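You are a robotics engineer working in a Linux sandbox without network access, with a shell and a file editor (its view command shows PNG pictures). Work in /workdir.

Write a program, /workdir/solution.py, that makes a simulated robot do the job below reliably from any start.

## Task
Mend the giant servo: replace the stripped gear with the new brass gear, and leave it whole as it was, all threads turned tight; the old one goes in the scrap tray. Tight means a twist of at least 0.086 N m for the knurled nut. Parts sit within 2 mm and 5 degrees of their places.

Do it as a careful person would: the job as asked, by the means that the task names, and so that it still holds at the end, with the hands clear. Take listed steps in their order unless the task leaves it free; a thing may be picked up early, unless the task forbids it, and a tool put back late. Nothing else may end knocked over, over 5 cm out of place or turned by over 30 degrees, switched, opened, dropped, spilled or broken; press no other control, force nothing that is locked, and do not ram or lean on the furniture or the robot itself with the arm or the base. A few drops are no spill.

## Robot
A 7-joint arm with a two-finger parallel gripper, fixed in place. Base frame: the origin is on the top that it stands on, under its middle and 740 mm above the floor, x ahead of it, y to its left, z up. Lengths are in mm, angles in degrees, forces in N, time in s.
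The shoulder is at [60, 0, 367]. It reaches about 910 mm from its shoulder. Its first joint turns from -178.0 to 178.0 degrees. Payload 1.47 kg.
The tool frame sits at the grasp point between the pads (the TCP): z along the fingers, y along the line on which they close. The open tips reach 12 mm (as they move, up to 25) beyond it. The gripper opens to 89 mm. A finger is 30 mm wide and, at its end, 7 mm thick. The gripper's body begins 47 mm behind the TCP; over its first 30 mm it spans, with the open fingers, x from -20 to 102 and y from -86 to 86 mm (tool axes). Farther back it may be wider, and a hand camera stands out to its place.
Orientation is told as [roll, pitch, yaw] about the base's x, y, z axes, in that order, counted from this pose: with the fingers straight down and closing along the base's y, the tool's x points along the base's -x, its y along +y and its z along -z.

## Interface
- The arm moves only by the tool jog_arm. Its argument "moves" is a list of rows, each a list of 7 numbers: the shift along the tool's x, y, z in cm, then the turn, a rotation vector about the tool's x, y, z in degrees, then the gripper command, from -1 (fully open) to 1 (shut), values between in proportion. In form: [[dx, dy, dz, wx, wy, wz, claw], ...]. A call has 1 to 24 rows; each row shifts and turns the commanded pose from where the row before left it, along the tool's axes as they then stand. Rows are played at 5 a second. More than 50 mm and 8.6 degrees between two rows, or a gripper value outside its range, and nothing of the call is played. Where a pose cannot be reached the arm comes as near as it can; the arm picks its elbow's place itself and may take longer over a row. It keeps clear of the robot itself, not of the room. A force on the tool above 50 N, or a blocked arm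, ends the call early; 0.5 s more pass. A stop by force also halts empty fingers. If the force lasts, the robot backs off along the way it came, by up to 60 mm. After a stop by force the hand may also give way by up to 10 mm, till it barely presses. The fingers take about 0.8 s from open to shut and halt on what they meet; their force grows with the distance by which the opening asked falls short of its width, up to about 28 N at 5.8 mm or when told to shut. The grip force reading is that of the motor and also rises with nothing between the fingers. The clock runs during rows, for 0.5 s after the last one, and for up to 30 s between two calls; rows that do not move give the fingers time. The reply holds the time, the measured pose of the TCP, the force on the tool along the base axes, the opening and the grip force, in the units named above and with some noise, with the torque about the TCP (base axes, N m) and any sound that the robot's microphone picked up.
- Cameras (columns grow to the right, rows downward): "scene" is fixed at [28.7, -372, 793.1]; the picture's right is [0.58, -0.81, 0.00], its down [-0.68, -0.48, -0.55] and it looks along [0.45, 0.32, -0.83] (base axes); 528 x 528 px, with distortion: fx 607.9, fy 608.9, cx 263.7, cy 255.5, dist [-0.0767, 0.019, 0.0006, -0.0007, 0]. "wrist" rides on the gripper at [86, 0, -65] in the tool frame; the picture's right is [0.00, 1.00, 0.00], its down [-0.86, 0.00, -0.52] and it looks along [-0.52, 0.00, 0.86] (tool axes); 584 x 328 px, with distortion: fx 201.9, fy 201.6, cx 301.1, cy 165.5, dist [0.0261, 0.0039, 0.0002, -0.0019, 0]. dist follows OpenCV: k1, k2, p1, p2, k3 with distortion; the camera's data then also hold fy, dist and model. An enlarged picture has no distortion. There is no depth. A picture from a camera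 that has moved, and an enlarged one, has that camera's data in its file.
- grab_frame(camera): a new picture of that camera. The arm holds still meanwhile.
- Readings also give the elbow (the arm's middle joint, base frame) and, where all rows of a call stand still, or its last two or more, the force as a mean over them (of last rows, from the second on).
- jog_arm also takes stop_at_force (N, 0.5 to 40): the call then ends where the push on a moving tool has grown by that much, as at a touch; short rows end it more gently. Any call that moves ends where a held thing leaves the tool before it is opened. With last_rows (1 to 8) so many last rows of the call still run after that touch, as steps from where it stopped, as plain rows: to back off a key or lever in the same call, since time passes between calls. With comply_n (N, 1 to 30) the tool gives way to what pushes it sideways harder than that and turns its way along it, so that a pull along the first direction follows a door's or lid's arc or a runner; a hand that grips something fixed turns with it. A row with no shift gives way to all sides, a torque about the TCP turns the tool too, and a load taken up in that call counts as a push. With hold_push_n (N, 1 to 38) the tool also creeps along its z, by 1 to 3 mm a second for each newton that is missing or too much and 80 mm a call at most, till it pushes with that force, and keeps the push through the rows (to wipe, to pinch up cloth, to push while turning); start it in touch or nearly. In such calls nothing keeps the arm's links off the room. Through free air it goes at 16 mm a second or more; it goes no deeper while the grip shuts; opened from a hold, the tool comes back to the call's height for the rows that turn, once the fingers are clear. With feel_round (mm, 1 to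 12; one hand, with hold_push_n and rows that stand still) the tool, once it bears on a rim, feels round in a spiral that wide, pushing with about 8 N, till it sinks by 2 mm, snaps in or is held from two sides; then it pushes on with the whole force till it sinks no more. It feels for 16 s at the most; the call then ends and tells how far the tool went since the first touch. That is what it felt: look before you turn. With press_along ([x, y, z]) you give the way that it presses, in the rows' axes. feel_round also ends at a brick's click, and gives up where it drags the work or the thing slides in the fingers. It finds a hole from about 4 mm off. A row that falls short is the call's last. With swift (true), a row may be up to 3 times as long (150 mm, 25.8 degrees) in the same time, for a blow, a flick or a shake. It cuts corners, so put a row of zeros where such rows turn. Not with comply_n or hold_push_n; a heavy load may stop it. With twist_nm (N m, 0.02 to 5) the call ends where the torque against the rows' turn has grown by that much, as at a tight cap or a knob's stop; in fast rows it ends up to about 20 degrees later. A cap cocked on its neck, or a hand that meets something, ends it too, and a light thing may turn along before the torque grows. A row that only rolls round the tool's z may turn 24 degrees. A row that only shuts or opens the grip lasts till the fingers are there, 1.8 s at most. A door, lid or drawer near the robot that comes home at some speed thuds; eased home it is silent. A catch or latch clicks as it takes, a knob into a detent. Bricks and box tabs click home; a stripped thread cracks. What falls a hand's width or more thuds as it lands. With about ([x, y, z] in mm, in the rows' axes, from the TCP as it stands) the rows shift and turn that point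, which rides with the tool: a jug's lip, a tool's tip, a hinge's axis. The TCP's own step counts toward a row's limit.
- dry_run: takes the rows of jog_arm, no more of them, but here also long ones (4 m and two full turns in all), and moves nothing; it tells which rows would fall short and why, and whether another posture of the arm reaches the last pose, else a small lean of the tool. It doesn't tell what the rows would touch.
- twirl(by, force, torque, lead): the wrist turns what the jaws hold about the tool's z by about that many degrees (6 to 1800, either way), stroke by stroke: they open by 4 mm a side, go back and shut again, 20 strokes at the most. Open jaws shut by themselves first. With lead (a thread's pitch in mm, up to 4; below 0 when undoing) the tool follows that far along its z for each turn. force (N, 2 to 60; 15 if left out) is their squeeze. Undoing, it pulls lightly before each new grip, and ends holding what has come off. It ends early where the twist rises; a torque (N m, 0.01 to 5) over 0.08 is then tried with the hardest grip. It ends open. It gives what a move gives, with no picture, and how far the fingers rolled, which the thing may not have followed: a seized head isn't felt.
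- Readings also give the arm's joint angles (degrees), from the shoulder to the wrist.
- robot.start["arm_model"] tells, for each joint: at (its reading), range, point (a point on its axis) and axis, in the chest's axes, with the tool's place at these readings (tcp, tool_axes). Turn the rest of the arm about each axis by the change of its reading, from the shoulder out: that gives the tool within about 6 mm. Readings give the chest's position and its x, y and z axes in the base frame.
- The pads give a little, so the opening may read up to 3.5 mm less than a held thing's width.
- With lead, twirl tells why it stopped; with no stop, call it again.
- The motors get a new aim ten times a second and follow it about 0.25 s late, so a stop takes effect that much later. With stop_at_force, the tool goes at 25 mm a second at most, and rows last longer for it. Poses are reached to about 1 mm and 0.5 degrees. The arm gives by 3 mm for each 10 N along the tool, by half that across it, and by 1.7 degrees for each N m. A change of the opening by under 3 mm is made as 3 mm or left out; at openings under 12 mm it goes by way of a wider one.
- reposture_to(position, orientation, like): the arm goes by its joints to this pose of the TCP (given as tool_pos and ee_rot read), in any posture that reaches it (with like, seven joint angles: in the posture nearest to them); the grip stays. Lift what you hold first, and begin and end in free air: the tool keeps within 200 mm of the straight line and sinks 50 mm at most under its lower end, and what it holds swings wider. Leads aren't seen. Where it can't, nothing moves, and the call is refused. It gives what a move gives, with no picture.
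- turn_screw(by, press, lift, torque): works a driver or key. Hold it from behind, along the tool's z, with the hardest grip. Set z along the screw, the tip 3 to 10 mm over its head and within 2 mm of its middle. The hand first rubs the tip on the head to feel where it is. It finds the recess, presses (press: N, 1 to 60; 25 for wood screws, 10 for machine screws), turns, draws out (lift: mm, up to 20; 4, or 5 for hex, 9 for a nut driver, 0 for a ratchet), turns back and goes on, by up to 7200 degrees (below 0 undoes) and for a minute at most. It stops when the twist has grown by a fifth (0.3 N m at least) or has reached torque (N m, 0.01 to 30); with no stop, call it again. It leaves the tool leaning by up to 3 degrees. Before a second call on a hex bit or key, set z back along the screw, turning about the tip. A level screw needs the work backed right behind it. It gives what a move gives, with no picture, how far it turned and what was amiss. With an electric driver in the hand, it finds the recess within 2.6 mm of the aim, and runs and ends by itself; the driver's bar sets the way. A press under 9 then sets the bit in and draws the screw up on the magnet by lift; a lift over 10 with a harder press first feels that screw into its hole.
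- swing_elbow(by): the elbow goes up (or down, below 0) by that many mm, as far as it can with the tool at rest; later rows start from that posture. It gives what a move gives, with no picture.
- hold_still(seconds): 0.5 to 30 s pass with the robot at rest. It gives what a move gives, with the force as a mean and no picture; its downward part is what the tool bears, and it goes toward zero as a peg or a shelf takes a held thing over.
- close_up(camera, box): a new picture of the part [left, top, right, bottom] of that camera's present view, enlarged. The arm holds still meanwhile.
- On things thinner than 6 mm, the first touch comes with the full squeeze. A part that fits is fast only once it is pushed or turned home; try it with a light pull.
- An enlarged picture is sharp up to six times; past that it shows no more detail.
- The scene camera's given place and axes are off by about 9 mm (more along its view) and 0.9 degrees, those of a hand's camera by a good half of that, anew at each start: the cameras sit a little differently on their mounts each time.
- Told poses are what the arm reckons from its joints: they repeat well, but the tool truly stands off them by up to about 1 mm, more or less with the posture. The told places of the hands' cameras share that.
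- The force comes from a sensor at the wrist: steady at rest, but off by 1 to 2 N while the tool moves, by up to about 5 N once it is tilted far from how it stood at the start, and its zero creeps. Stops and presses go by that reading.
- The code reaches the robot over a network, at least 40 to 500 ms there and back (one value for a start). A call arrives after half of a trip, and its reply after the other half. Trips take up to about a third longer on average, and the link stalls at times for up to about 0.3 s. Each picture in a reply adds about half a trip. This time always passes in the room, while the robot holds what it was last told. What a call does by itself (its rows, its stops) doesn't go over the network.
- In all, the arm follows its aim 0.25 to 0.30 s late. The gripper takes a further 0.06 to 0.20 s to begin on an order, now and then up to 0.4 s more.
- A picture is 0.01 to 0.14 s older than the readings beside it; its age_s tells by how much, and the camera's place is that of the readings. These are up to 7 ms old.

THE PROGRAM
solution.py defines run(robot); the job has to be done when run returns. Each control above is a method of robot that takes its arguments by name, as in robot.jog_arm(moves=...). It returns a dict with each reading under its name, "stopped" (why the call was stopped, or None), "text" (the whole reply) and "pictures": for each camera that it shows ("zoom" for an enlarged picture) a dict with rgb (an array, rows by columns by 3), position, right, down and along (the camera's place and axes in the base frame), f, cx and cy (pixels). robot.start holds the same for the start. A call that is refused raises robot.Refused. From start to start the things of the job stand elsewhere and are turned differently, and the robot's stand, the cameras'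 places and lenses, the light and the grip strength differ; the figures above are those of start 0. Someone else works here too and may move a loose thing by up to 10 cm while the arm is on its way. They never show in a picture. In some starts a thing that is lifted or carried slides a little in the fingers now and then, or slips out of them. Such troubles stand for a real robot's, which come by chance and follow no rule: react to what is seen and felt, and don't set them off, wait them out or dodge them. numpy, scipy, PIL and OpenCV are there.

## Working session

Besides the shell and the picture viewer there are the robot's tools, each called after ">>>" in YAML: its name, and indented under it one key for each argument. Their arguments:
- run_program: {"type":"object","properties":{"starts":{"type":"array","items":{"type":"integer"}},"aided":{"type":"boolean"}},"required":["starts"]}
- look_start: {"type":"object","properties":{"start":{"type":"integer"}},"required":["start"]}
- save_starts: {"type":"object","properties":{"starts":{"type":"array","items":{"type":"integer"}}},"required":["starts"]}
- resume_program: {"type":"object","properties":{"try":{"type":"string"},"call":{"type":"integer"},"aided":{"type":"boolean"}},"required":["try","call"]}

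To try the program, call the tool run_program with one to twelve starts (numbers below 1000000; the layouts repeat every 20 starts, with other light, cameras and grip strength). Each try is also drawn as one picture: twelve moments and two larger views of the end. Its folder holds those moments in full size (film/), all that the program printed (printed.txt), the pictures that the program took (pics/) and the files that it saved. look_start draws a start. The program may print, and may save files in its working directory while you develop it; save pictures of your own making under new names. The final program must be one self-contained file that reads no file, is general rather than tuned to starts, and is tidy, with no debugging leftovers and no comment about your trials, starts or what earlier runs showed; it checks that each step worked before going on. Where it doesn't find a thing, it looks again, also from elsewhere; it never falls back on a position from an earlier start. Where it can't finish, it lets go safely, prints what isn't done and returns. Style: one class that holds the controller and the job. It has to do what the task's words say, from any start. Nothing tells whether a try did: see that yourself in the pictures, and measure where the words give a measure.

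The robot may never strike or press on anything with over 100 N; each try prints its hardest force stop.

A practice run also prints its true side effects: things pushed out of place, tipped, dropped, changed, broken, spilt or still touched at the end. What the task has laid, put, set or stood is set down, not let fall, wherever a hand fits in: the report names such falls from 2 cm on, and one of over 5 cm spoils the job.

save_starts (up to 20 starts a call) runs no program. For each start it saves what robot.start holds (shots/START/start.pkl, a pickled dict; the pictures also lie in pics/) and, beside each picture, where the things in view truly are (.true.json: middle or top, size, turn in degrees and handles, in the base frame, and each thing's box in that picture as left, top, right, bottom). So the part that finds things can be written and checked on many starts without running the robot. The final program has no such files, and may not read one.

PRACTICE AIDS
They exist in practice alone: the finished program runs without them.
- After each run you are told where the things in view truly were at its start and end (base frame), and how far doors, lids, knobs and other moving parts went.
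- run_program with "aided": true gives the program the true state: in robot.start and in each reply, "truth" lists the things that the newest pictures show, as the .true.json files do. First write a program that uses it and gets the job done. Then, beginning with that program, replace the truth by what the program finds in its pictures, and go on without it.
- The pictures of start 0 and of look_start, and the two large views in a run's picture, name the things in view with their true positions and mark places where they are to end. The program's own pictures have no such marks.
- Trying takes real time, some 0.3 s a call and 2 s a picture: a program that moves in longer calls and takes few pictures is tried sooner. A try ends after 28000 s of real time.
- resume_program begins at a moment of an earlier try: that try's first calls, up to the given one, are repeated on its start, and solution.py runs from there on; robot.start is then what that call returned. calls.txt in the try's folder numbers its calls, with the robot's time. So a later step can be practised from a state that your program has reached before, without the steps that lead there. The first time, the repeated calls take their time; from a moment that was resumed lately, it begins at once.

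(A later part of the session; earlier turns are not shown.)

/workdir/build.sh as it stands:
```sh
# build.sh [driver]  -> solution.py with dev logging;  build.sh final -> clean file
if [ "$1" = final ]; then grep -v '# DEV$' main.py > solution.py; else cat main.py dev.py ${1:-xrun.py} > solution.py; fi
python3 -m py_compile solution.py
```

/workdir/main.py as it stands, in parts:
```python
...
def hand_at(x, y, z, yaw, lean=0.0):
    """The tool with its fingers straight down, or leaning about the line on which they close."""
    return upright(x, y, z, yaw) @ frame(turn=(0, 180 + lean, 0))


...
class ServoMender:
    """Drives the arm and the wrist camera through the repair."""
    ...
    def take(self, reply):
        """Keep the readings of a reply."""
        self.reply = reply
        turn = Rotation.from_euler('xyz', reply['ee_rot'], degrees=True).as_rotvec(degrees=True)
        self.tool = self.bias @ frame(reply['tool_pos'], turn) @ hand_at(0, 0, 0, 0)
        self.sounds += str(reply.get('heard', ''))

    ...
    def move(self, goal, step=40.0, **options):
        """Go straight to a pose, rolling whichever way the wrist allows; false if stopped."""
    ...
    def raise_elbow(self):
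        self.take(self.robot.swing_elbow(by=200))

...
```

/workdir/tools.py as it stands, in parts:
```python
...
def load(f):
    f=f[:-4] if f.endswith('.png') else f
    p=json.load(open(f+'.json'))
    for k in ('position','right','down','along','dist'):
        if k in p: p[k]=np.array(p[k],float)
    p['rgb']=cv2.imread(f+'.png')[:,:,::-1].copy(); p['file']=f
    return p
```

```bash
cd /workdir; sed -n 385,480p /tmp/l69 | cut -c1-220
```

```text
down [0.09, -0.07, 30.9]
    #217 317.1 jog 8 {'hold_push_n': 5, 'feel_round': 2} [413.0, -151.8, 76.5] [0.0, -0.7, 177.5] F [-0.6, -0.22, 2.01] Tz -0.010 gap 24.3 27.4 J7 -57.6 E 605.9 {'the tool went since the first touch':
        T output gear [414.0, -152.0, 65.0] 64.0 0
    #218 318.4 jog 2 {saf: 5} [413.1, -151.8, 76.5] [0.0, -0.7, 177.5] F [0.0, -0.4, 0.5] Tz 0.0 gap 24.3 27.9 J7 -57.6 E 605.9  row 2: FORCE
down [0.49, 0.03, 0.0]
    #219 319.6 jog 1  [413.0, -151.8, 76.4] [0.0, -0.7, 177.5] F [-0.09, -0.11, 0.16] Tz 0.0 gap 36.5 0.0 J7 -57.6 E 605.9   
    #220 320.6 jog 2  [412.5, -151.5, 122.9] [0.0, -0.6, 177.5] F [-0.1, 0.0, 0.0] Tz 0.0 gap 36.5 0.0 J7 -47.9 E 630.9   
    #221 close_up wrist real 424 
on servo output gear [414.84 -152.41 50.00 | -6.7 t0.0] 0.727 rel [0.64 0.16 1.00 | -9.4 t0.0]
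    #222 321.7 jog 1  [412.2, -151.6, 134.6] [0.0, -0.6, 177.5] F [-0.3, -0.1, -0.2] Tz -0.010 gap 45.2 0.0 J7 -45.2 E 637.0   
    #223 323.5 jog 6  [323.5, -31.6, 135.7] [0.2, 0.4, 132.6] F [-0.2, -0.1, -0.1] Tz 0.0 gap 45.2 0.1 J7 1.5 E 616.9   
    #224 close_up wrist real 427 
examine gear cover [306.11 -32.08 0.00 | -0.4 t0.0] 1.013 lie [306.30 -32.40 1.00 | -0.0 t0.0] 1.051
colour 1.067
=== pick gear cover
    #225 grab_frame wrist real 492 
stands scrap tray [432.20 50.65 0.00 | 180.0 t0.0] pin board [219.95 -141.35 0.00 | -0.0 t0.0]
plan [306.11 -32.08 0.00 | -0.4 t0.0] hand [322.11 -32.18 29.00 | 179.6 t180.0] middle in hand [0.0, 0.0, 16.5] gap 44.0 cost 0.052
    #226 344.4 jog 6  [322.2, -31.7, 134.6] [-0.3, -0.2, 179.5] F [0.0, 0.0, 0.0] Tz 0.0 gap 45.2 0.0 J7 -40.1 E 637.9   
    #227 345.9 jog 3  [321.2, -30.9, 64.7] [0.3, 0.1, 179.6] F [-0.4, 0.1, 0.0] Tz -0.010 gap 45.2 0.1 J7 -46.3 E 644.1   
    #228 close_up wrist real 496 
near [306.83 -31.99 0.00 | -0.5 t0.0] 0.842
    #229 348.1 jog 6 {saf: 4} [322.5, -30.9, 34.9] [-0.2, -0.1, 179.6] F [-0.2, -0.1, 0.2] Tz 0.0 gap 45.2 0.0 J7 -68.1 E 620.0   
    #230 349.1 jog 2 {saf: 4} [321.6, -31.3, 29.0] [-0.3, -0.1, 179.6] F [-0.2, 0.1, 0.0] Tz 0.0 gap 45.2 0.0 J7 -72.4 E 615.2   
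    #231 350.4 jog 1  [321.4, -31.4, 29.0] [-0.3, -0.1, 179.6] F [-0.26, 0.04, 0.14] Tz 0.0 gap 32.9 28.3 J7 -72.4 E 615.2   
    #232 351.4 jog 2  [322.0, -31.4, 40.9] [-0.2, -0.1, 179.6] F [-0.4, 0.0, -0.2] Tz 0.0 gap 32.9 27.6 J7 -64.0 E 625.0   
        T gear cover [323.0, -31.0, 26.0] 0.0 0
    #233 353.6 jog 4  [321.8, -31.1, 135.2] [-0.2, -0.1, 179.8] F [-0.3, -0.2, -0.4] Tz 0.0 gap 32.9 27.7 J7 -47.1 E 613.1   
        T gear cover [323.0, -31.0, 120.0] 0.0 0
    #234 close_up wrist real 505 
in hand gear cover was [-15.04, 0.04, 29.03] now [-14.98, -0.08, 29.03] yaw -0.188 0.646 full [-16.92, -0.07, 30.18] [-0.4, -0.29, -0.45] 0.654
    #235 355.5 jog 5  [428.6, -152.8, 137.2] [-0.1, -0.1, 179.8] F [-0.5, -0.2, 0.1] Tz 0.0 gap 32.9 28.7 J7 -55.6 E 615.9   
        T gear cover [430.0, -153.0, 122.0] 0.0 0
    #236 close_up wrist real 508 
resight [-0.08, -0.04] 0.706
    #237 close_up wrist real 509 
        T gear cover [429.0, -153.0, 122.0] 0.0 0
in hand gear cover was [-14.98, -0.08, 29.03] now [-14.97, -0.06, 29.03] yaw -0.090 0.759 full [-16.52, 0.08, 29.75] [-0.33, -0.85, 0.57] 0.755
    #238 358.1 jog 8 {saf: 4} [428.5, -151.4, 101.7] [-0.4, 0.2, -179.7] F [-0.1, 0.1, 0.2] Tz 0.0 gap 32.9 28.3 J7 -61.2 E 602.1   
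        T gear cover [430.0, -151.0, 85.0] 0.0 0
    #239 359.2 hol 0 {'seconds': 0.5} [428.6, -151.2, 101.8] [-0.4, 0.3, -179.7] F [-0.33, -0.04, -0.01] Tz 0.0 gap 32.9 28.4 J7 -61.2 E 602.1   
        T gear cover [430.0, -151.0, 83.0] 0.0 1
    #240 360.0 jog 1 {saf: 4} [428.7, -151.7, 100.7] [-0.2, -0.2, -179.7] F [-0.4, -0.2, -0.1] Tz 0.0 gap 32.9 27.9 J7 -60.8 E 600.1   
        T gear cover [429.0, -151.0, 82.0] 0.0 1
    #241 361.1 hol 0 {'seconds': 0.5} [428.7, -151.6, 100.7] [-0.2, -0.2, -179.7] F [-0.34, -0.26, -0.04] Tz 0.0 gap 32.9 28.3 J7 -60.8 E 600.9   
    #242 361.9 jog 1 {saf: 4} [429.4, -152.5, 98.1] [-0.2, -0.2, 179.8] F [-0.2, -0.2, 0.0] Tz 0.0 gap 32.9 27.7 J7 -60.8 E 598.9   
        T gear cover [430.0, -152.0, 79.0] 0.0 1
    #243 363.0 hol 0 {'seconds': 0.5} [429.2, -152.5, 98.1] [-0.2, -0.2, 179.8] F [-0.32, -0.08, 0.0] Tz 0.0 gap 32.9 28.0 J7 -60.8 E 598.9   
    #244 363.9 jog 1 {saf: 4} [427.6, -152.1, 99.2] [-0.2, -0.2, -179.7] F [-0.2, -0.2, -0.2] Tz 0.0 gap 32.9 27.7 J7 -61.1 E 599.9   
        T gear cover [428.0, -152.0, 80.0] 0.0 1
    #245 364.9 hol 0 {'seconds': 0.5} [427.8, -152.2, 99.2] [-0.2, -0.2, -179.7] F [-0.21, -0.12, -0.14] Tz 0.0 gap 32.9 28.0 J7 -61.1 E 599.9   
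        T gear cover [429.0, -152.0, 80.0] 0.0 1
    #246 365.8 jog 1 {saf: 4} [429.0, -151.8, 98.2] [-0.2, -0.2, -179.7] F [-0.3, 0.1, -0.1] Tz 0.0 gap 32.9 28.0 J7 -61.6 E 598.0   
        T gear cover [430.0, -152.0, 79.0] 0.0 1
    #247 366.8 hol 0 {'seconds': 0.5} [428.8, -151.8, 98.1] [-0.2, -0.2, -179.7] F [-0.26, -0.06, -0.05] Tz 0.0 gap 32.9 27.6 J7 -61.6 E 598.1   
aim [0.18, 0.15, 23.1] yaw 0.176
    #248 369.7 jog 14 {saf: 3} [429.2, -151.8, 82.0] [-0.1, -0.2, -179.7] F [-0.2, -0.7, -0.3] Tz -0.030 gap 32.9 27.9 J7 -63.7 E 590.0  row 11: FORCE
        T gear cover [430.0, -152.0, 63.0] 0.0 1
down [0.58, 0.15, 7.0]
    #249 387.1 jog 8 {'hold_push_n': 5, 'feel_round': 2} [429.0, -151.6, 79.7] [0.0, 1.3, 179.8] F [0.35, -0.89, 4.31] Tz 0.110 gap 33.2 28.1 J7 -64.0 E 595.9 {'the tool went since the first touch': [
        T gear cover [430.0, -152.0, 61.0] 0.0 0
    #250 388.1 jog 4 {saf: 5} [429.0, -151.6, 79.8] [0.2, 1.2, 179.5] F [-0.7, -2.6, 1.2] Tz 0.3 gap 32.9 27.9 J7 -63.5 E 596.1  row 2: FORCE
        T gear cover [430.0, -152.0, 61.0] -1.0 0
down [0.38, 0.35, 4.8]
    #251 402.4 jog 8 {'hold_push_n': 5, 'feel_round': 3} [428.3, -152.6, 80.1] [-1.2, 2.1, 179.1] F [-0.27, -0.82, 4.89] Tz 0.020 gap 33.2 28.1 J7 -64.2 E 602.2 {'the tool went since the first touch':
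        T gear cover [430.0, -152.0, 61.0] -1.0 2
    #252 403.5 jog 4 {saf: 5} [428.3, -152.6, 80.1] [-1.2, 2.1, 179.1] F [0.0, 0.3, 2.0] Tz 0.010 gap 33.2 28.1 J7 -64.1 E 602.2  row 3: FORCE
        T gear cover [430.0, -152.0, 61.0] -1.0 1
down [-0.32, -0.65, 5.1]
    #253 420.8 jog 8 {'hold_push_n': 5, 'feel_round': 4} [428.2, -151.3, 79.5] [0.6, 1.5, 179.7] F [0.12, -0.08, 4.8] Tz -0.060 gap 33.2 27.3 J7 -60.8 E 604.9 {'the tool went since the first touch': [
        T gear cover [430.0, -152.0, 61.0] 0.0 1
    #254 421.9 jog 4 {saf: 5} [428.3, -151.3, 79.8] [0.7, 1.4, 179.8] F [0.6, -2.0, 2.4] Tz -0.050 gap 33.2 27.6 J7 -60.4 E 604.9  row 3: FORCE
down [-0.32, 0.65, 4.8]
    #255 439.1 jog 8 {'hold_push_n': 5, 'feel_round': 5} [430.3, -152.6, 81.4] [-1.0, 0.3, -178.3] F [-0.05, 0.01, 4.87] Tz 0.0 gap 32.9 27.5 J7 -60.5 E 606.2 {'the tool went since the first touch': [
        T gear cover [431.0, -152.0, 63.0] 2.0 1
    #256 440.5 jog 4  [430.5, -152.6, 98.7] [-1.0, 0.0, -178.3] F [-4.0, 1.1, -1.6] Tz -0.020 gap 32.9 28.4 J7 -56.9 E 615.1   
        T gear cover [431.0, -152.0, 80.0] 2.0 1
    #257 441.5 jog 2  [432.7, -153.2, 136.5] [-0.9, 0.2, -178.2] F [0.0, 0.5, -0.4] Tz 0.0 gap 32.9 28.1 J7 -49.5 E 634.0   
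        T gear cover [434.0, -153.0, 118.0] 2.0 1
    #258 442.4 jog 1  [428.9, -151.7, 136.6] [-0.2, 0.0, -180.0] F [0.0, 0.2, -0.1] Tz 0.0 gap 32.9 27.6 J7 -46.8 E 634.9   
        T gear cover [430.0, -152.0, 118.0] 0.0 1
    #259 close_up wrist real 636 
resight [0.14, -0.06] 0.654
    #260 close_up wrist real 638 
        T output gear [432.0, -153.0, 72.0] 62.0 124
in hand gear cover was [-14.97, -0.06, 29.03] now [-10.23, 0.15, 29.03] yaw -2.138 0.444 full [-16.73, -0.21, 32.93] [0.58, -1.43, -1.81] 0.712
    #261 444.8 jog 7 {saf: 4} [429.7, -151.5, 106.6] [0.2, 1.3, -179.4] F [0.1, 0.0, -0.3] Tz 0.0 gap 32.9 28.4 J7 -53.9 E 622.8   
        T gear cover [431.0, -152.0, 88.0] 1.0 1
    #262 445.9 hol 0 {'seconds': 0.5} [429.7, -151.4, 106.8] [0.2, 1.3, -179.4] F [-0.1, 0.09, -0.12] Tz 0.0 gap 32.9 28.0 J7 -53.8 E 622.8   
    #263 446.7 jog 1 {saf: 4} [430.2, -152.6, 104.8] [0.2, 1.3, -179.4] F [0.1, 0.1, 0.1] Tz 0.0 gap 32.9 28.0 J7 -54.4 E 622.1   
        T gear cover [431.0, -153.0, 86.0] 1.0 1
    #264 447.8 hol 0 {'seconds': 0.5} [430.1, -152.5, 104.8] [0.2, 1.3, -179.4] F [0.03, 0.07, -0.05] Tz 0.0 gap 32.9 27.5 J7 -54.4 E 622.1   
    #265 448.6 jog 1 {saf: 4} [429.7, -151.5, 102.8] [0.2, 1.3, -179.9] F [-0.2, 0.1, -0.2] Tz 0.0 gap 32.9 27.4 J7 -54.2 E 621.3   
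        T output gear [432.0, -153.0, 72.0] 61.0 124
        T gear cover [431.0, -152.0, 84.0] 0.0 1
    #266 449.7 hol 0 {'seconds': 0.5} [429.8, -151.5, 103.0] [0.2, 1.3, -179.9] F [-0.12, 0.12, -0.16] Tz 0.0 gap 32.9 27.8 J7 -54.2 E 621.3   
```

```bash
cd /workdir; ls runs/029_start65; sed -n 236,246p runs/029_start65/calls.txt | cut -c1-400; cat ik.py
```

```text
calls.txt
film
film.png
log.txt
pics
printed.txt
solution.py
236 371.0 s jog_arm
237 371.1 s close_up
238 392.8 s jog_arm
239 392.9 s close_up
240 394.6 s jog_arm
241 394.6 s close_up
242 411.4 s grab_frame
243 412.6 s jog_arm
244 414.4 s jog_arm
245 414.5 s close_up
246 415.9 s jog_arm
import pickle,numpy as np,builtins
builtins.note=lambda *a:None
from main import *
d=pickle.load(open('shots/13/start.pkl','rb')); M=d['arm_model']
P=np.array(M['point'])+[0,0,367]; A=np.array(M['axis']); at=np.array(M['at']); R=np.array(M['range'])
T0=np.eye(4); T0[:3,:3]=np.array(M['tool_axes']).T; T0[:3,3]=np.array(M['tcp'])+[0,0,367]
def fk(q):
    T=np.eye(4); pts=[]
    for p,a,x in zip(P,A,q-at):
        pts.append(apply(T,p)); T=T@frame(p,a*x)@frame(-p)
    return T@T0,np.array(pts)
def ik(goal,q0):
    def e(q):
        T,p=fk(q); c=inv(goal)@T
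        return np.r_[c[:3,3],turn_of(c)*5,(700-p[3,2])*0.002]
    r=least_squares(e,np.clip(q0,R[:,0]+1,R[:,1]-1),bounds=(R[:,0],R[:,1])); return r.x,norm(r.fun[:6])
if __name__=='__main__':
  for r in (350,450,550,620):
    for dd in (20,40,60,80,100,120,140,160,180):
        q=np.array([0,30,0,90,0,60,180-dd-1.]); ok=True
        for lean,z in ((0,135),(17,135),(34,135),(51,135),(68,135),(68,80),(68,25)):
            q,err=ik(hand_at(r,0,z,dd,lean),q)
        T,p=fk(q); print(r,dd,'err %.0f'%err,q.round(),'elbow',p[3].round(),'wrist',p[5].round())
```

```bash
cd /workdir; cat > e6.py <<'EOF'

def run(robot):
    m = ServoMender.__new__(ServoMender)
    m.robot = robot; m.claw = 0.0; m.sounds = ''; m.bias = np.eye(4); m.part = None
    m.take(robot.hold_still(seconds=0.5))
    def show(t): print(t, m.reply['tool_pos'], m.reply['ee_rot'], m.reply['joint angles'], m.reply['elbow'], m.reply['text'][:400] if 'short' in m.reply['text'] else '')
    show('start')
    m.move(hand_at(642, -217, 135, 0)); show('move')
    for k in range(3):
        m.raise_elbow(); show('raised'); print(m.reply['text'][:300])
    m.move(hand_at(642, -217, 135, 0)); show('move')
    m.move(hand_at(642, -217, 135, 179)); show('move')
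    m.move(hand_at(700, -237, 135, 179)); show('move')
    m.raise_elbow(); show('raised')
    m.move(hand_at(700, -237, 135, 179)); show('move')
EOF
bash build.sh e6.py; for s in 60 61 62 63 64 65 66 67 68 69 70 71; do echo $s $(grep -o ' E [0-9.]*' runs/029_start$s/log.txt | awk '{a[NR]=$2} END{for(i=1;i<=NR;i+=int(NR/14))printf "%d ",a[i]}') SHORT $(grep -c SHORT runs/029_start$s/log.txt); done; python3 -c "
import pickle;d=pickle.load(open('shots/13/start.pkl','rb'));print(d['arm_model'])"
```

```text
60 658 651 651 629 633 561 634 565 632 655 647 654 651 650 649 SHORT 0
61 664 634 636 639 628 635 648 621 616 612 637 638 636 635 634 SHORT 0
62 643 586 588 590 503 600 570 657 622 570 598 597 596 595 591 SHORT 0
63 572 585 643 644 616 581 650 551 565 590 647 643 626 626 642 SHORT 0
64 657 651 651 578 634 644 562 661 652 628 643 645 568 637 655 SHORT 0
65 661 647 648 648 564 535 448 541 464 487 378 367 367 364 365 SHORT 58
66 616 578 517 520 553 576 530 571 638 545 577 579 581 539 573 SHORT 0
67 654 648 651 658 655 637 615 654 655 633 654 581 651 649 649 SHORT 0
68 581 627 556 563 603 597 616 615 632 659 625 635 633 610 628 SHORT 0
69 533 630 510 644 621 623 638 634 630 637 623 629 627 625 661 SHORT 0
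70 659 602 623 622 520 624 620 602 626 601 628 628 619 616 622 SHORT 0
71 527 649 594 653 656 608 640 501 602 630 640 651 651 648 654 SHORT 0
{'at': [-132.09, -5.9, -0.89, 123.3, -0.1, 62.63, 47.08], 'range': [[-175.0, 175.0], [-116.0, 118.0], [-175.0, 175.0], [-3.0, 181.0], [-175.0, 175.0], [-95.0, 178.0], [-175.0, 175.0]], 'point': [[60.0, 0.0, 0.0], [60.0, 0.0, 0.0], [80.2, 22.3, 291.5], [44.6, -15.9, 296.9], [-186.9, -264.5, 208.0], [-186.9, -264.5, 208.0], [-238.6, -320.1, 111.0]], 'axis': [[0.0, 0.0, 1.0], [0.7421, -0.6703, 0.0], [0.0689, 0.0763, 0.9947], [0.7316, -0.6817, 0.0016], [-0.6047, -0.65, -0.4603], [0.7322, -0.6811, 0.0001], [0.0005, 0.0004, -1.0]], 'slides': [False, False, False, False, False, False, False], 'tcp': [-238.6, -320.1, -38.8], 'tool_axes': [[-1.0, 0.0002, -0.0005], [0.0002, 1.0, 0.0004], [0.0005, 0.0004, -1.0]]}
```

>>> resume_program:
  try: "029_start65"
  call: 240
  aided: true

```text
start 65: the program ran to its end; ended at 404 s after 10 calls; force stops 0; side effects: none; picture: runs/030_start65/film.png
truly, at the start (base frame, mm): brass gear middle [495.0, -21.0, 8.0], turned -89.0 degrees; round servo horn middle [414.0, -102.0, 78.0], turned 0.0 degrees; gear cover middle [430.0, -102.0, 60.0], turned 0.0 degrees; knurled nut middle [414.0, -102.0, 87.0], turned 0.0 degrees; scrap tray top [430.0, 98.0, 4.0], turned 0.0 degrees
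truly, at the end (base frame, mm): gear cover middle [642.0, -216.0, 14.0], turned 1.0 degrees; knurled nut middle [525.0, -162.0, 6.0], turned 149.0 degrees; stripped gear middle [428.0, 97.0, 12.0], turned -90.0 degrees; scrap tray top [430.0, 98.0, 4.0], turned 0.0 degrees; small battery light middle [730.0, -82.0, 50.0], turned 98.0 degrees; scrap tray middle [430.0, 98.0, 13.0], turned 0.0 degrees
36.0, -111.1, 377.0] 
time: 399.1
tool_pos: [598.6, -210.9, 134.6]
ee_rot: [0.0, -0.9, 2.3]
wrist_force: [-0.4, 0.8, 0.2]
wrist_torque: [-0.12, -0.04, 0.0]
finger_gap: 44.8
finger_force: 0.0
joint angles: [-31.9, 86.3, 79.5, 27.2, 101.1, -87.7, -7.5]
elbow: [336.0, -111.1, 377.0]
out of reach, approached as far as the ar
move [598.6, -211.0, 134.6] [0.0, -0.9, 2.3] [-31.1, 86.5, 79.6, 25.6, 101.0, -87.8, -8.3] [337.8, -107.1, 376.0] time: 399.9
tool_pos: [598.6, -211.0, 134.6]
ee_rot: [0.0, -0.9, 2.3]
wrist_force: [-0.5, 0.6, 0.0]
wrist_torque: [-0.09, -0.07, 0.0]
finger_gap: 44.8
finger_force: 0.1
joint angles: [-31.1, 86.5, 79.6, 25.6, 101.0, -87.8, -8.3]
elbow: [337.8, -107.1, 376.0]
out of reach, approached as far as the arm can: row 1 (row 1: the arm is stretched; short by 22.0 mm and 1.0 degrees)
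joints allow a turn abo
move [599.0, -209.6, 135.3] [0.0, -0.8, -8.8] [-32.1, 87.2, 84.2, 27.8, 96.4, -89.0, 4.3] [336.0, -112.0, 375.8] time: 400.9
tool_pos: [599.0, -209.6, 135.3]
ee_rot: [0.0, -0.8, -8.8]
wrist_force: [-0.7, 0.0, 0.3]
wrist_torque: [0.0, -0.1, 0.0]
finger_gap: 44.8
finger_force: 0.0
joint angles: [-32.1, 87.2, 84.2, 27.8, 96.4, -89.0, 4.3]
elbow: [336.0, -112.0, 375.8]
out of reach, approached as far as the arm can: row 2 (row 2: the arm is stretched; short by 4.0 mm and 6.0 degrees)
joints allow a turn about th
move [598.8, -209.7, 135.1] [0.0, -0.8, -11.6] [-33.4, 88.3, 89.2, 30.4, 91.4, -90.2, 8.5] [333.0, -117.0, 374.8] time: 401.8
tool_pos: [598.8, -209.7, 135.1]
ee_rot: [0.0, -0.8, -11.6]
wrist_force: [-0.4, 0.2, -0.2]
wrist_torque: [-0.03, -0.05, 0.0]
finger_gap: 44.8
finger_force: 0.2
joint angles: [-33.4, 88.3, 89.2, 30.4, 91.4, -90.2, 8.5]
elbow: [333.0, -117.0, 374.8]
out of reach, approached as far as the arm can: row 1 (row 1: the arm is stretched; short by 5.0 mm and 5.0 degrees)
joints allow a turn abo
raised [599.0, -209.7, 135.2] [0.0, -0.8, -11.5] [-33.4, 88.3, 89.2, 30.3, 91.4, -90.2, 8.5] [333.0, -117.0, 374.8] 
move [599.7, -210.1, 135.0] [0.5, -1.0, -14.6] [-32.8, 88.4, 89.3, 28.6, 91.7, -90.0, 10.4] [334.9, -113.9, 375.0] time: 403.6
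tool_pos: [599.7, -210.1, 135.0]
ee_rot: [0.5, -1.0, -14.6]
wrist_force: [-0.4, 0.0, 0.3]
wrist_torque: [-0.01, -0.04, 0.0]
finger_gap: 44.8
finger_force: 0.1
joint angles: [-32.8, 88.4, 89.3, 28.6, 91.7, -90.0, 10.4]
elbow: [334.9, -113.9, 375.0]
out of reach, approached as far as the arm can: row 1 (row 1: the arm is stretched; short by 5.0 mm and 5.0 degrees)
joints allow a turn abo
```

```bash
cd /workdir; grep ' jog ' /tmp/l65 | awk '{for(i=1;i<=NF;i++) if($i=="E") e=$(i+1); if (e-p>25||p-e>25) print; p=e}' | sed -e 's/F \[.*gap/gap/' | cut -c1-150 | head -40; tail -c 1500 runs/030_start65/printed.txt
```

```text
    #1 10.0 jog 12 {saf: 10} [417.2, -99.3, 299.4] [-0.1, 0.1, 16.6] gap 88.7 0.1 J7 144.5 E 661.8   
    #88 143.4 jog 21 {saf: 4} [526.9, -162.1, 34.3] [-0.3, -0.2, 180.0] gap 15.6 27.8 J7 -23.8 E 569.0   
    #91 147.7 jog 4  [525.3, -161.5, 134.2] [-0.3, -0.2, 180.0] gap 27.6 0.0 J7 -22.1 E 618.0   
    #92 149.1 jog 4  [415.9, -102.6, 135.3] [0.2, 0.0, 180.0] gap 43.5 0.0 J7 -16.3 E 654.9   
    #106 167.8 jog 21 {saf: 4} [299.4, 17.7, 32.9] [0.2, 0.1, -179.9] gap 31.9 28.2 J7 -70.8 E 621.9   
    #110 174.6 jog 5  [431.0, -103.3, 134.9] [0.0, 0.0, 180.0] gap 44.1 0.1 J7 -147.5 E 558.3   
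    #120 185.9 jog 5  [558.7, -209.8, 134.9] [-0.2, 0.0, 179.8] gap 32.9 28.0 J7 -173.3 E 438.9   
    #122 188.2 jog 2  [592.2, -201.4, 134.8] [0.1, 0.1, 179.8] gap 32.9 27.9 J7 -175.3 E 373.8   SHORT
    #124 192.1 jog 20 {saf: 4} [590.7, -202.4, 65.2] [0.1, 0.1, 179.2] gap 32.9 28.2 J7 -175.8 E 347.0   SHORT
    #128 201.2 jog 4  [589.4, -203.8, 135.2] [0.3, 0.6, 178.9] gap 45.2 0.0 J7 -172.6 E 379.0   
    #129 203.2 jog 6  [414.0, -102.0, 135.8] [0.0, -0.2, -180.0] gap 35.9 0.1 J7 -131.4 E 477.9   
    #139 214.0 jog 3  [498.8, -78.0, 134.5] [0.1, 0.0, -180.0] gap 23.9 27.9 J7 -136.0 E 448.8   
    #143 221.0 jog 21 {saf: 4} [538.1, -66.5, 34.4] [-0.4, 0.1, 180.0] gap 23.9 28.0 J7 -138.7 E 388.2   
    #146 225.3 jog 4  [538.3, -66.9, 135.1] [-0.4, 0.2, 180.0] gap 35.9 0.0 J7 -140.5 E 437.9   
    #147 226.7 jog 3  [431.6, -101.3, 135.0] [0.1, 0.1, -180.0] gap 31.9 0.1 J7 -132.8 E 475.2   
    #160 239.9 jog 11  [427.8, 97.9, 134.7] [-0.1, 0.0, 89.9] gap 20.3 27.6 J7 -19.7 E 536.0   
    #162 244.6 jog 19 {saf: 4} [427.9, 98.2, 41.7] [0.0, 0.0, 90.1] gap 20.3 27.6 J7 -11.9 E 499.0   
    #165 248.7 jog 4  [427.6, 97.4, 134.8] [-0.1, 0.0, 90.1] gap 32.5 0.0 J7 -20.7 E 541.0   
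    #168 253.1 jog 4  [495.4, -23.1, 135.7] [0.0, -0.1, 90.1] gap 32.5 0.0 J7 -44.0 E 503.1   
    #172 258.8 jog 4  [494.5, -21.0, 54.0] [-0.1, 0.0, 123.3] gap 32.5 0.0 J7 -70.3 E 450.9   
    #178 265.2 jog 4  [495.0, -21.9, 135.0] [0.4, 0.0, 123.4] gap 20.7 27.8 J7 -74.3 E 485.2   
    #2 291.0 jog 6  [538.5, -67.3, 134.8] [0.4, -0.2, 135.0] gap 35.5 0.1 J7 -98.1 E 458.2   
    #204 298.6 jog 3  [538.2, -65.8, 68.6] [-0.2, 0.1, -179.8] gap 35.5 0.0 J7 -139.5 E 411.9   
    #210 305.8 jog 4  [539.3, -67.4, 135.4] [0.2, -0.1, -179.4] gap 23.9 27.4 J7 -141.6 E 442.1   
    #212 307.5 jog 4  [414.0, -102.2, 135.4] [-0.1, 0.2, -179.8] gap 23.9 27.6 J7 -132.5 E 491.1   
    #228 339.4 jog 24  [569.8, -191.1, 133.6] [0.4, 0.3, -19.7] gap 44.8 0.1 J7 20.9 E 450.0   
    #229 340.6 jog 3  [588.4, -202.9, 134.1] [0.2, -0.1, -44.7] gap 44.8 0.0 J7 39.4 E 418.0   
    #233 365.6 jog 3  [589.3, -203.5, 65.2] [-0.3, 0.0, 178.9] gap 44.8 0.0 J7 167.4 E 372.0   
    #235 367.0 jog 3  [588.6, -202.6, 134.8] [-0.4, -0.1, 178.9] gap 44.8 0.1 J7 168.1 E 415.9   
    #238 392.8 jog 6  [596.4, -209.1, 135.2] [0.2, -0.3, -30.3] gap 44.8 0.0 J7 21.7 E 378.9   SHORT
ot: [0.0, -0.8, -8.8]
wrist_force: [-0.7, 0.0, 0.3]
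wrist_torque: [0.0, -0.1, 0.0]
finger_gap: 44.8
finger_force: 0.0
joint angles: [-32.1, 87.2, 84.2, 27.8, 96.4, -89.0, 4.3]
elbow: [336.0, -112.0, 375.8]
out of reach, approached as far as the arm can: row 2 (row 2: the arm is stretched; short by 4.0 mm and 6.0 degrees)
joints allow a turn about th
move [598.8, -209.7, 135.1] [0.0, -0.8, -11.6] [-33.4, 88.3, 89.2, 30.4, 91.4, -90.2, 8.5] [333.0, -117.0, 374.8] time: 401.8
tool_pos: [598.8, -209.7, 135.1]
ee_rot: [0.0, -0.8, -11.6]
wrist_force: [-0.4, 0.2, -0.2]
wrist_torque: [-0.03, -0.05, 0.0]
finger_gap: 44.8
finger_force: 0.2
joint angles: [-33.4, 88.3, 89.2, 30.4, 91.4, -90.2, 8.5]
elbow: [333.0, -117.0, 374.8]
out of reach, approached as far as the arm can: row 1 (row 1: the arm is stretched; short by 5.0 mm and 5.0 degrees)
joints allow a turn abo
raised [599.0, -209.7, 135.2] [0.0, -0.8, -11.5] [-33.4, 88.3, 89.2, 30.3, 91.4, -90.2, 8.5] [333.0, -117.0, 374.8] 
move [599.7, -210.1, 135.0] [0.5, -1.0, -14.6] [-32.8, 88.4, 89.3, 28.6, 91.7, -90.0, 10.4] [334.9, -113.9, 375.0] time: 403.6
tool_pos: [599.7, -210.1, 135.0]
ee_rot: [0.5, -1.0, -14.6]
wrist_force: [-0.4, 0.0, 0.3]
wrist_torque: [-0.01, -0.04, 0.0]
finger_gap: 44.8
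finger_force: 0.1
joint angles: [-32.8, 88.4, 89.3, 28.6, 91.7, -90.0, 10.4]
elbow: [334.9, -113.9, 375.0]
out of reach, approached as far as the arm can: row 1 (row 1: the arm is stretched; short by 5.0 mm and 5.0 degrees)
joints allow a turn abo
```

```bash
cd /workdir; python3 - <<'EOF'
import re,glob
from collections import defaultdict
for f in sorted(glob.glob('runs/02[2-9]*/log.txt')):
    L=open(f).read().split('\n'); part=None; out=[]
    for l in L:
        if l.startswith('=== pick'): part=l[9:]
        if l.startswith('aim') : out.append('| '+part[:5])
        if l.startswith('down'): out.append(l.split(',')[-1].strip(' ]'))
    if out: print(f[5:-8],' '.join(out)[:200])
EOF
```

```text
022_start1 | brass 2.3 1.7 1.5 1.2 | brass 2.1 1.6 0.9 | outpu 4.9 0.0 | gear  1.4 | horn 5.8 0.0 | knurl 0.2
022_start11 | brass 17.7 1.6 1.9 1.6 | brass 17.9 2.1 1.4 0.5 | outpu -0.1 | gear  5.7 1.5 | horn 5.5 -0.5 | knurl -0.3
022_start13 | brass 1.6 1.0 | outpu 31.0 0.1 | gear  3.2 | gear  16.8 1.4 | gear  16.89 1.29 | gear  16.9 9.9 3.8 -0.4 | gear  17.0 1.5 | gear  4.3 1.6
022_start14 | brass 0.1 | outpu 30.9 0.2 | gear  5.6 1.4 | horn 2.2 -0.8 | knurl -0.0
022_start18 | brass 17.7 1.7 1.8 1.6 | brass 2.1 1.4 1.5 1.4 | brass 11.1 2.0 1.5 0.9 | outpu 40.4 31.1 -0.1 | gear  5.2 1.0 | horn 6.1 -0.1
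022_start19 | brass 1.9 1.5 1.2 1.2 | brass 1.9 1.6 1.2 0.9 | outpu -0.0 | gear  1.4 | horn 5.9 0.0 | knurl -0.1
022_start2 | brass 2.0 1.7 1.7 1.2 | outpu 30.8 -0.1 | gear  5.3 1.7 | horn 2.7 -0.3 | knurl 0.0
022_start4 | brass 19.5 14.9 14.5 14.2 | brass 18.8 14.1 8.6 8.4 | brass 18.09 2.49 2.09 1.79 | brass 17.6 8.1 8.8 8.8 | brass 16.88 15.38 11.18 11.08 | brass 17.29 14.69 11.69 11.99 | brass 17.0 9.6 8.2 8.2 | b
022_start5 | brass 2.4 1.5 1.2 | outpu 30.8 -0.4 | gear  5.4 1.0 | horn 6.0 0.1 | knurl 0.2
022_start6 | brass 1.8 0.8 | outpu 30.9 -0.1 | gear  5.8 1.6 | horn 5.9 -0.4 | knurl 0.2
022_start8 | brass 2.0 1.7 1.1 | outpu 31.0 -0.1 | gear  5.6 1.3 | horn 6.0 0.1 | knurl 0.0
025_start13 | brass 8.9 0.2 | outpu 30.5 -0.4 | gear  5.8 1.5 | horn 0.2 | knurl 0.0
025_start15 | brass 17.5 -0.1 | outpu 0.0 | gear  11.8 1.9 | horn 5.6 -0.3 | knurl 0.0
025_start20 | brass 0.2 | outpu 35.0 -0.2 | gear  8.1 4.1 4.4 3.7 | gear  4.53 0.33 | horn 5.9 -0.4 | knurl 2.9 -0.2
025_start30 | brass -0.3 | outpu 31.0 -0.1 | gear  4.8 1.1 | horn 0.3 | knurl 0.5
025_start36 | brass 0.0 | outpu -0.3 | gear  5.3 1.3 | horn 5.8 -0.3 | knurl 3.0 -0.4
025_start37 | brass 15.2 -0.0 | outpu 40.0 -0.1 | gear  5.4 1.6 | horn 5.7 -0.3 | knurl 2.6 -0.1
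025_start4 | brass 1.3 1.2 | outpu 42.15 31.65 1.15 | gear  6.4 2.2 | horn 6.98 0.78 | knurl -0.1
029_start60 | brass -0.0 | outpu 30.9 -0.2 | gear  5.11 1.41 | horn 3.2 0.1 | knurl -0.1
029_start61 | brass 17.1 0.0 | outpu 28.3 -2.3 | gear  5.7 1.3 | horn 5.7 -0.3 | knurl -0.2
029_start62 | brass -0.1 | outpu 30.8 0.1 | gear  4.9 1.1 | horn 3.0 -0.2 | knurl 0.2
029_start63 | brass -0.1 | outpu 31.5 0.7 | gear  3.2 | horn 2.2 -0.7 | knurl 0.5
029_start64 | brass 0.2 | outpu 30.8 -0.2 | gear  5.9 2.0 | horn 6.44 0.34 | knurl -0.2
029_start65 | brass 18.4 0.3 | outpu 35.8 -0.0
029_start66 | brass -0.0 | outpu 30.4 -0.0 | gear  5.4 1.3 | horn 5.9 -0.1 | knurl 2.8 -0.5
029_start67 | brass 16.9 -0.4 | outpu 30.6 -0.3 | gear  11.5 1.7 | horn 6.1 -0.1 | knurl -0.5
029_start68 | brass 18.6 13.7 | brass 0.9 | outpu 41.1 31.1 0.1 | gear  9.0 1.2 | horn 6.2 0.2 | knurl 0.4
029_start69 | brass -0.2 | outpu 30.9 0.0 | gear  7.0 4.8 5.1 4.8 | gear  15.99 15.69 15.49 | gear  16.49 16.49 16.39 16.49 | gear  17.76 12.66 12.76 12.86 | gear  24.46 12.96 | gear  13.7 13.9 13.7 13.7 | gear  
029_start70 | brass 0.1 | outpu 0.1 | gear  1.5 | horn 5.8 -0.2 | knurl 0.0
029_start71 | brass 0.1 | outpu 31.27 0.07 | gear  1.3 | horn 6.0 0.0 | knurl 0.51
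```

```bash
cd /workdir; cat edlib.py; python3 - <<'EOF'
import pickle,glob
for f in sorted(glob.glob('shots/*/start.pkl'),key=lambda f:int(f.split('/')[1])):
    d=pickle.load(open(f,'rb')); print(f.split('/')[1],d['joint angles'],d['tool_pos'],d['ee_rot'])
EOF
grep -h 'on servo' runs/029*/log.txt | awk '{print $3,$4, $(NF-3)}' | sort | awk '{k=$1; a[k]=a[k]" "$3} END{for(k in a)print k,a[k]}' | cut -c1-400
```

```text
s=open('main.py').read()
def rep(a,b):
    global s
    assert s.count(a)==1,(s.count(a),a)
    s=s.replace(a,b)
def between(a,b,new):
    global s
    assert s.count(a)==1,(s.count(a),a)
    i=s.index(a); j=s.index(b,i)
    s=s[:i]+new+s[j:]
def save(): open('main.py','w').write(s)
0 [-23.4, -9.5, -12.5, 125.0, -2.2, 64.2, 145.3] [399.8, -252.1, 338.6] [0.0, 0.0, 0.0]
1 [65.7, -62.3, -47.2, 134.2, -40.8, 96.1, -146.2] [364.4, -51.2, 383.1] [0.0, 0.0, 0.0]
2 [65.0, 1.4, 6.8, 120.9, -0.2, 57.7, -108.1] [206.4, 442.9, 294.1] [0.0, 0.0, 0.0]
3 [-47.8, -11.7, 10.6, 130.6, 2.4, 60.9, 141.4] [385.9, -241.6, 318.7] [0.0, 0.0, 0.1]
4 [-97.6, -52.5, 65.4, 123.5, 46.4, 86.6, 131.9] [458.8, -64.8, 348.2] [0.2, 0.0, 0.0]
5 [74.1, -22.9, -40.1, 125.8, -15.2, 72.7, -139.1] [405.9, 179.9, 375.2] [0.0, 0.0, 0.0]
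6 [-50.9, -11.4, 24.9, 126.6, 5.3, 63.9, 151.1] [439.2, -172.4, 335.5] [0.0, 0.0, 0.1]
7 [-49.7, -17.6, 6.9, 137.1, 2.4, 60.4, 135.8] [337.0, -251.4, 312.9] [0.0, 0.0, 0.0]
8 [94.7, -41.3, -61.8, 120.4, -35.8, 83.6, -135.2] [452.7, 95.6, 381.3] [0.0, 0.0, 0.0]
9 [85.0, -37.6, -69.4, 130.9, -37.5, 69.1, -144.2] [461.0, 38.2, 298.7] [0.1, 0.1, -0.1]
10 [-104.1, -53.5, 67.9, 126.1, 48.5, 84.0, 124.6] [449.8, -108.4, 325.1] [0.0, 0.0, 0.1]
11 [92.8, -42.9, -63.4, 122.8, -37.8, 81.7, -136.6] [456.5, 77.7, 363.2] [0.2, 0.0, 0.0]
12 [-45.0, -11.9, 12.5, 127.5, 2.8, 64.2, 146.0] [409.1, -215.3, 337.6] [0.0, 0.1, 0.0]
13 [-132.1, -5.9, -0.9, 123.3, -0.1, 62.6, 47.1] [-238.7, -319.8, 328.3] [0.0, 0.0, 0.0]
14 [-56.3, -24.6, 4.4, 148.3, 2.2, 56.3, 126.5] [264.2, -258.4, 282.6] [0.1, 0.0, 0.0]
15 [-41.6, 3.2, -3.3, 113.9, 0.2, 62.9, 134.9] [402.9, -342.1, 322.8] [0.0, 0.0, 0.0]
16 [73.2, -39.6, -60.4, 133.5, -35.5, 72.4, -148.3] [437.4, 10.8, 319.1] [0.0, 0.0, 0.1]
17 [86.5, -37.8, -68.6, 130.3, -37.4, 70.1, -142.6] [460.2, 49.6, 304.6] [0.0, 0.0, 0.0]
18 [-51.3, 3.1, -0.4, 110.9, 0.0, 66.0, 128.3] [362.8, -383.3, 341.1] [0.0, 0.0, 0.0]
19 [77.6, -37.1, -72.1, 132.8, -38.9, 66.0, -152.2] [461.9, -21.3, 279.5] [0.0, 0.0, 0.0]
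20 [-28.3, -2.8, 0.3, 126.9, 0.0, 55.8, 152.0] [449.9, -207.3, 287.7] [0.0, 0.0, 0.0]
21 [24.6, 4.5, 11.7, 116.6, -1.1, 59.0, -143.2] [451.7, 284.6, 298.4] [0.0, 0.0, 0.0]
22 [80.0, -49.3, -52.2, 128.6, -36.8, 87.5, -138.1] [410.4, 40.9, 382.9] [0.0, 0.0, 0.0]
23 [-53.9, -19.6, 4.6, 130.8, 1.6, 68.8, 129.8] [306.8, -281.5, 361.6] [0.0, 0.1, 0.1]
24 [-52.3, -20.9, 4.8, 139.0, 2.0, 61.9, 131.4] [305.2, -263.1, 319.8] [0.0, -0.1, -0.2]
25 [-54.2, -29.3, 14.3, 145.8, 7.7, 63.0, 134.8] [312.7, -200.2, 313.7] [0.0, 0.0, 0.0]
26 [-103.6, -54.1, 70.1, 128.1, 50.2, 81.7, 124.9] [450.7, -103.7, 305.8] [-0.1, 0.1, -0.1]
27 [39.3, -11.8, 1.4, 137.3, 0.4, 54.5, -139.5] [356.8, 255.5, 282.6] [0.1, 0.0, -0.1]
28 [73.2, -14.2, -45.2, 130.0, -11.5, 60.6, -145.4] [432.5, 176.1, 311.4] [0.0, 0.1, 0.0]
29 [-77.9, -52.8, 49.0, 131.2, 36.9, 89.7, 136.7] [390.7, -37.5, 384.9] [0.0, 0.0, 0.0]
30 [69.2, -33.7, -43.4, 131.1, -23.2, 76.0, -143.1] [405.4, 96.3, 371.2] [0.0, 0.0, 0.1]
31 [95.8, -34.1, -63.5, 126.0, -31.6, 73.4, -133.2] [440.6, 141.6, 341.8] [0.0, 0.0, 0.0]
32 [-8.1, -4.5, -25.8, 117.2, -2.1, 66.7, 146.8] [433.5, -258.1, 352.8] [0.0, -0.2, 0.1]
33 [-106.3, -11.2, 4.4, 127.1, 0.8, 63.9, 77.5] [-23.9, -404.8, 337.8] [-0.1, 0.1, 0.1]
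34 [-83.6, -18.0, 4.9, 132.7, 1.6, 65.3, 100.2] [137.5, -371.3, 342.0] [0.0, 0.0, 0.2]
35 [85.7, -43.8, -60.1, 124.6, -37.3, 82.7, -140.3] [447.4, 47.7, 367.9] [0.0, -0.1, 0.1]
36 [-44.7, -10.9, 18.9, 131.9, 4.1, 58.3, 151.8] [430.0, -172.2, 304.2] [-0.1, -0.1, -0.1]
37 [-28.5, -3.5, 5.6, 129.1, 0.4, 54.4, 156.8] [460.3, -168.5, 279.8] [0.0, 0.0, 0.0]
38 [-101.9, -53.8, 67.1, 125.2, 48.2, 85.3, 127.0] [454.1, -91.6, 332.5] [0.0, 0.1, 0.1]
39 [-50.5, -10.2, 6.8, 126.8, 1.3, 63.3, 135.6] [363.6, -286.3, 333.0] [0.0, 0.0, 0.0]
gear  -0.20 -0.20 -0.20 -0.20 -0.20 -0.20 -0.20 -0.20 -0.20 -0.20 -0.20 -0.20 -0.20 -1.00 -1.00 -1.00 -1.00 -1.00 0.20 0.60 0.60 0.60
output  0.20 0.20 0.20 0.20 0.60 0.60 0.60 0.60 0.60 0.60 0.60 0.60 1.00 1.00 1.00 1.00 1.00 1.00 1.00 1.00 1.00 1.40 1.40 1.40
stripped  -0.20 -0.20 -0.20 0.20 0.60 1.00 1.00 1.40 1.40 1.40 1.80 1.80
knurled  -0.20 -0.20 0.20 0.20 0.20 0.20 0.60 0.60 0.60 0.60 1.00 1.00 1.00 1.00 1.00 1.00 1.00 1.00 1.00 1.00 1.40 1.80
horn  -0.20 0.60 -0.60 -0.60 0.20 -0.60 0.20 0.60 -0.20 -0.20 1.00 0.20 0.20 0.20 -0.60 -0.20 -0.20 0.20 -0.20 0.60 -0.20 0.20
brass  -0.20 -0.20 -0.60 -1.00 -1.00 -1.00 0.60 0.60 0.60 1.00 1.40 1.80
```

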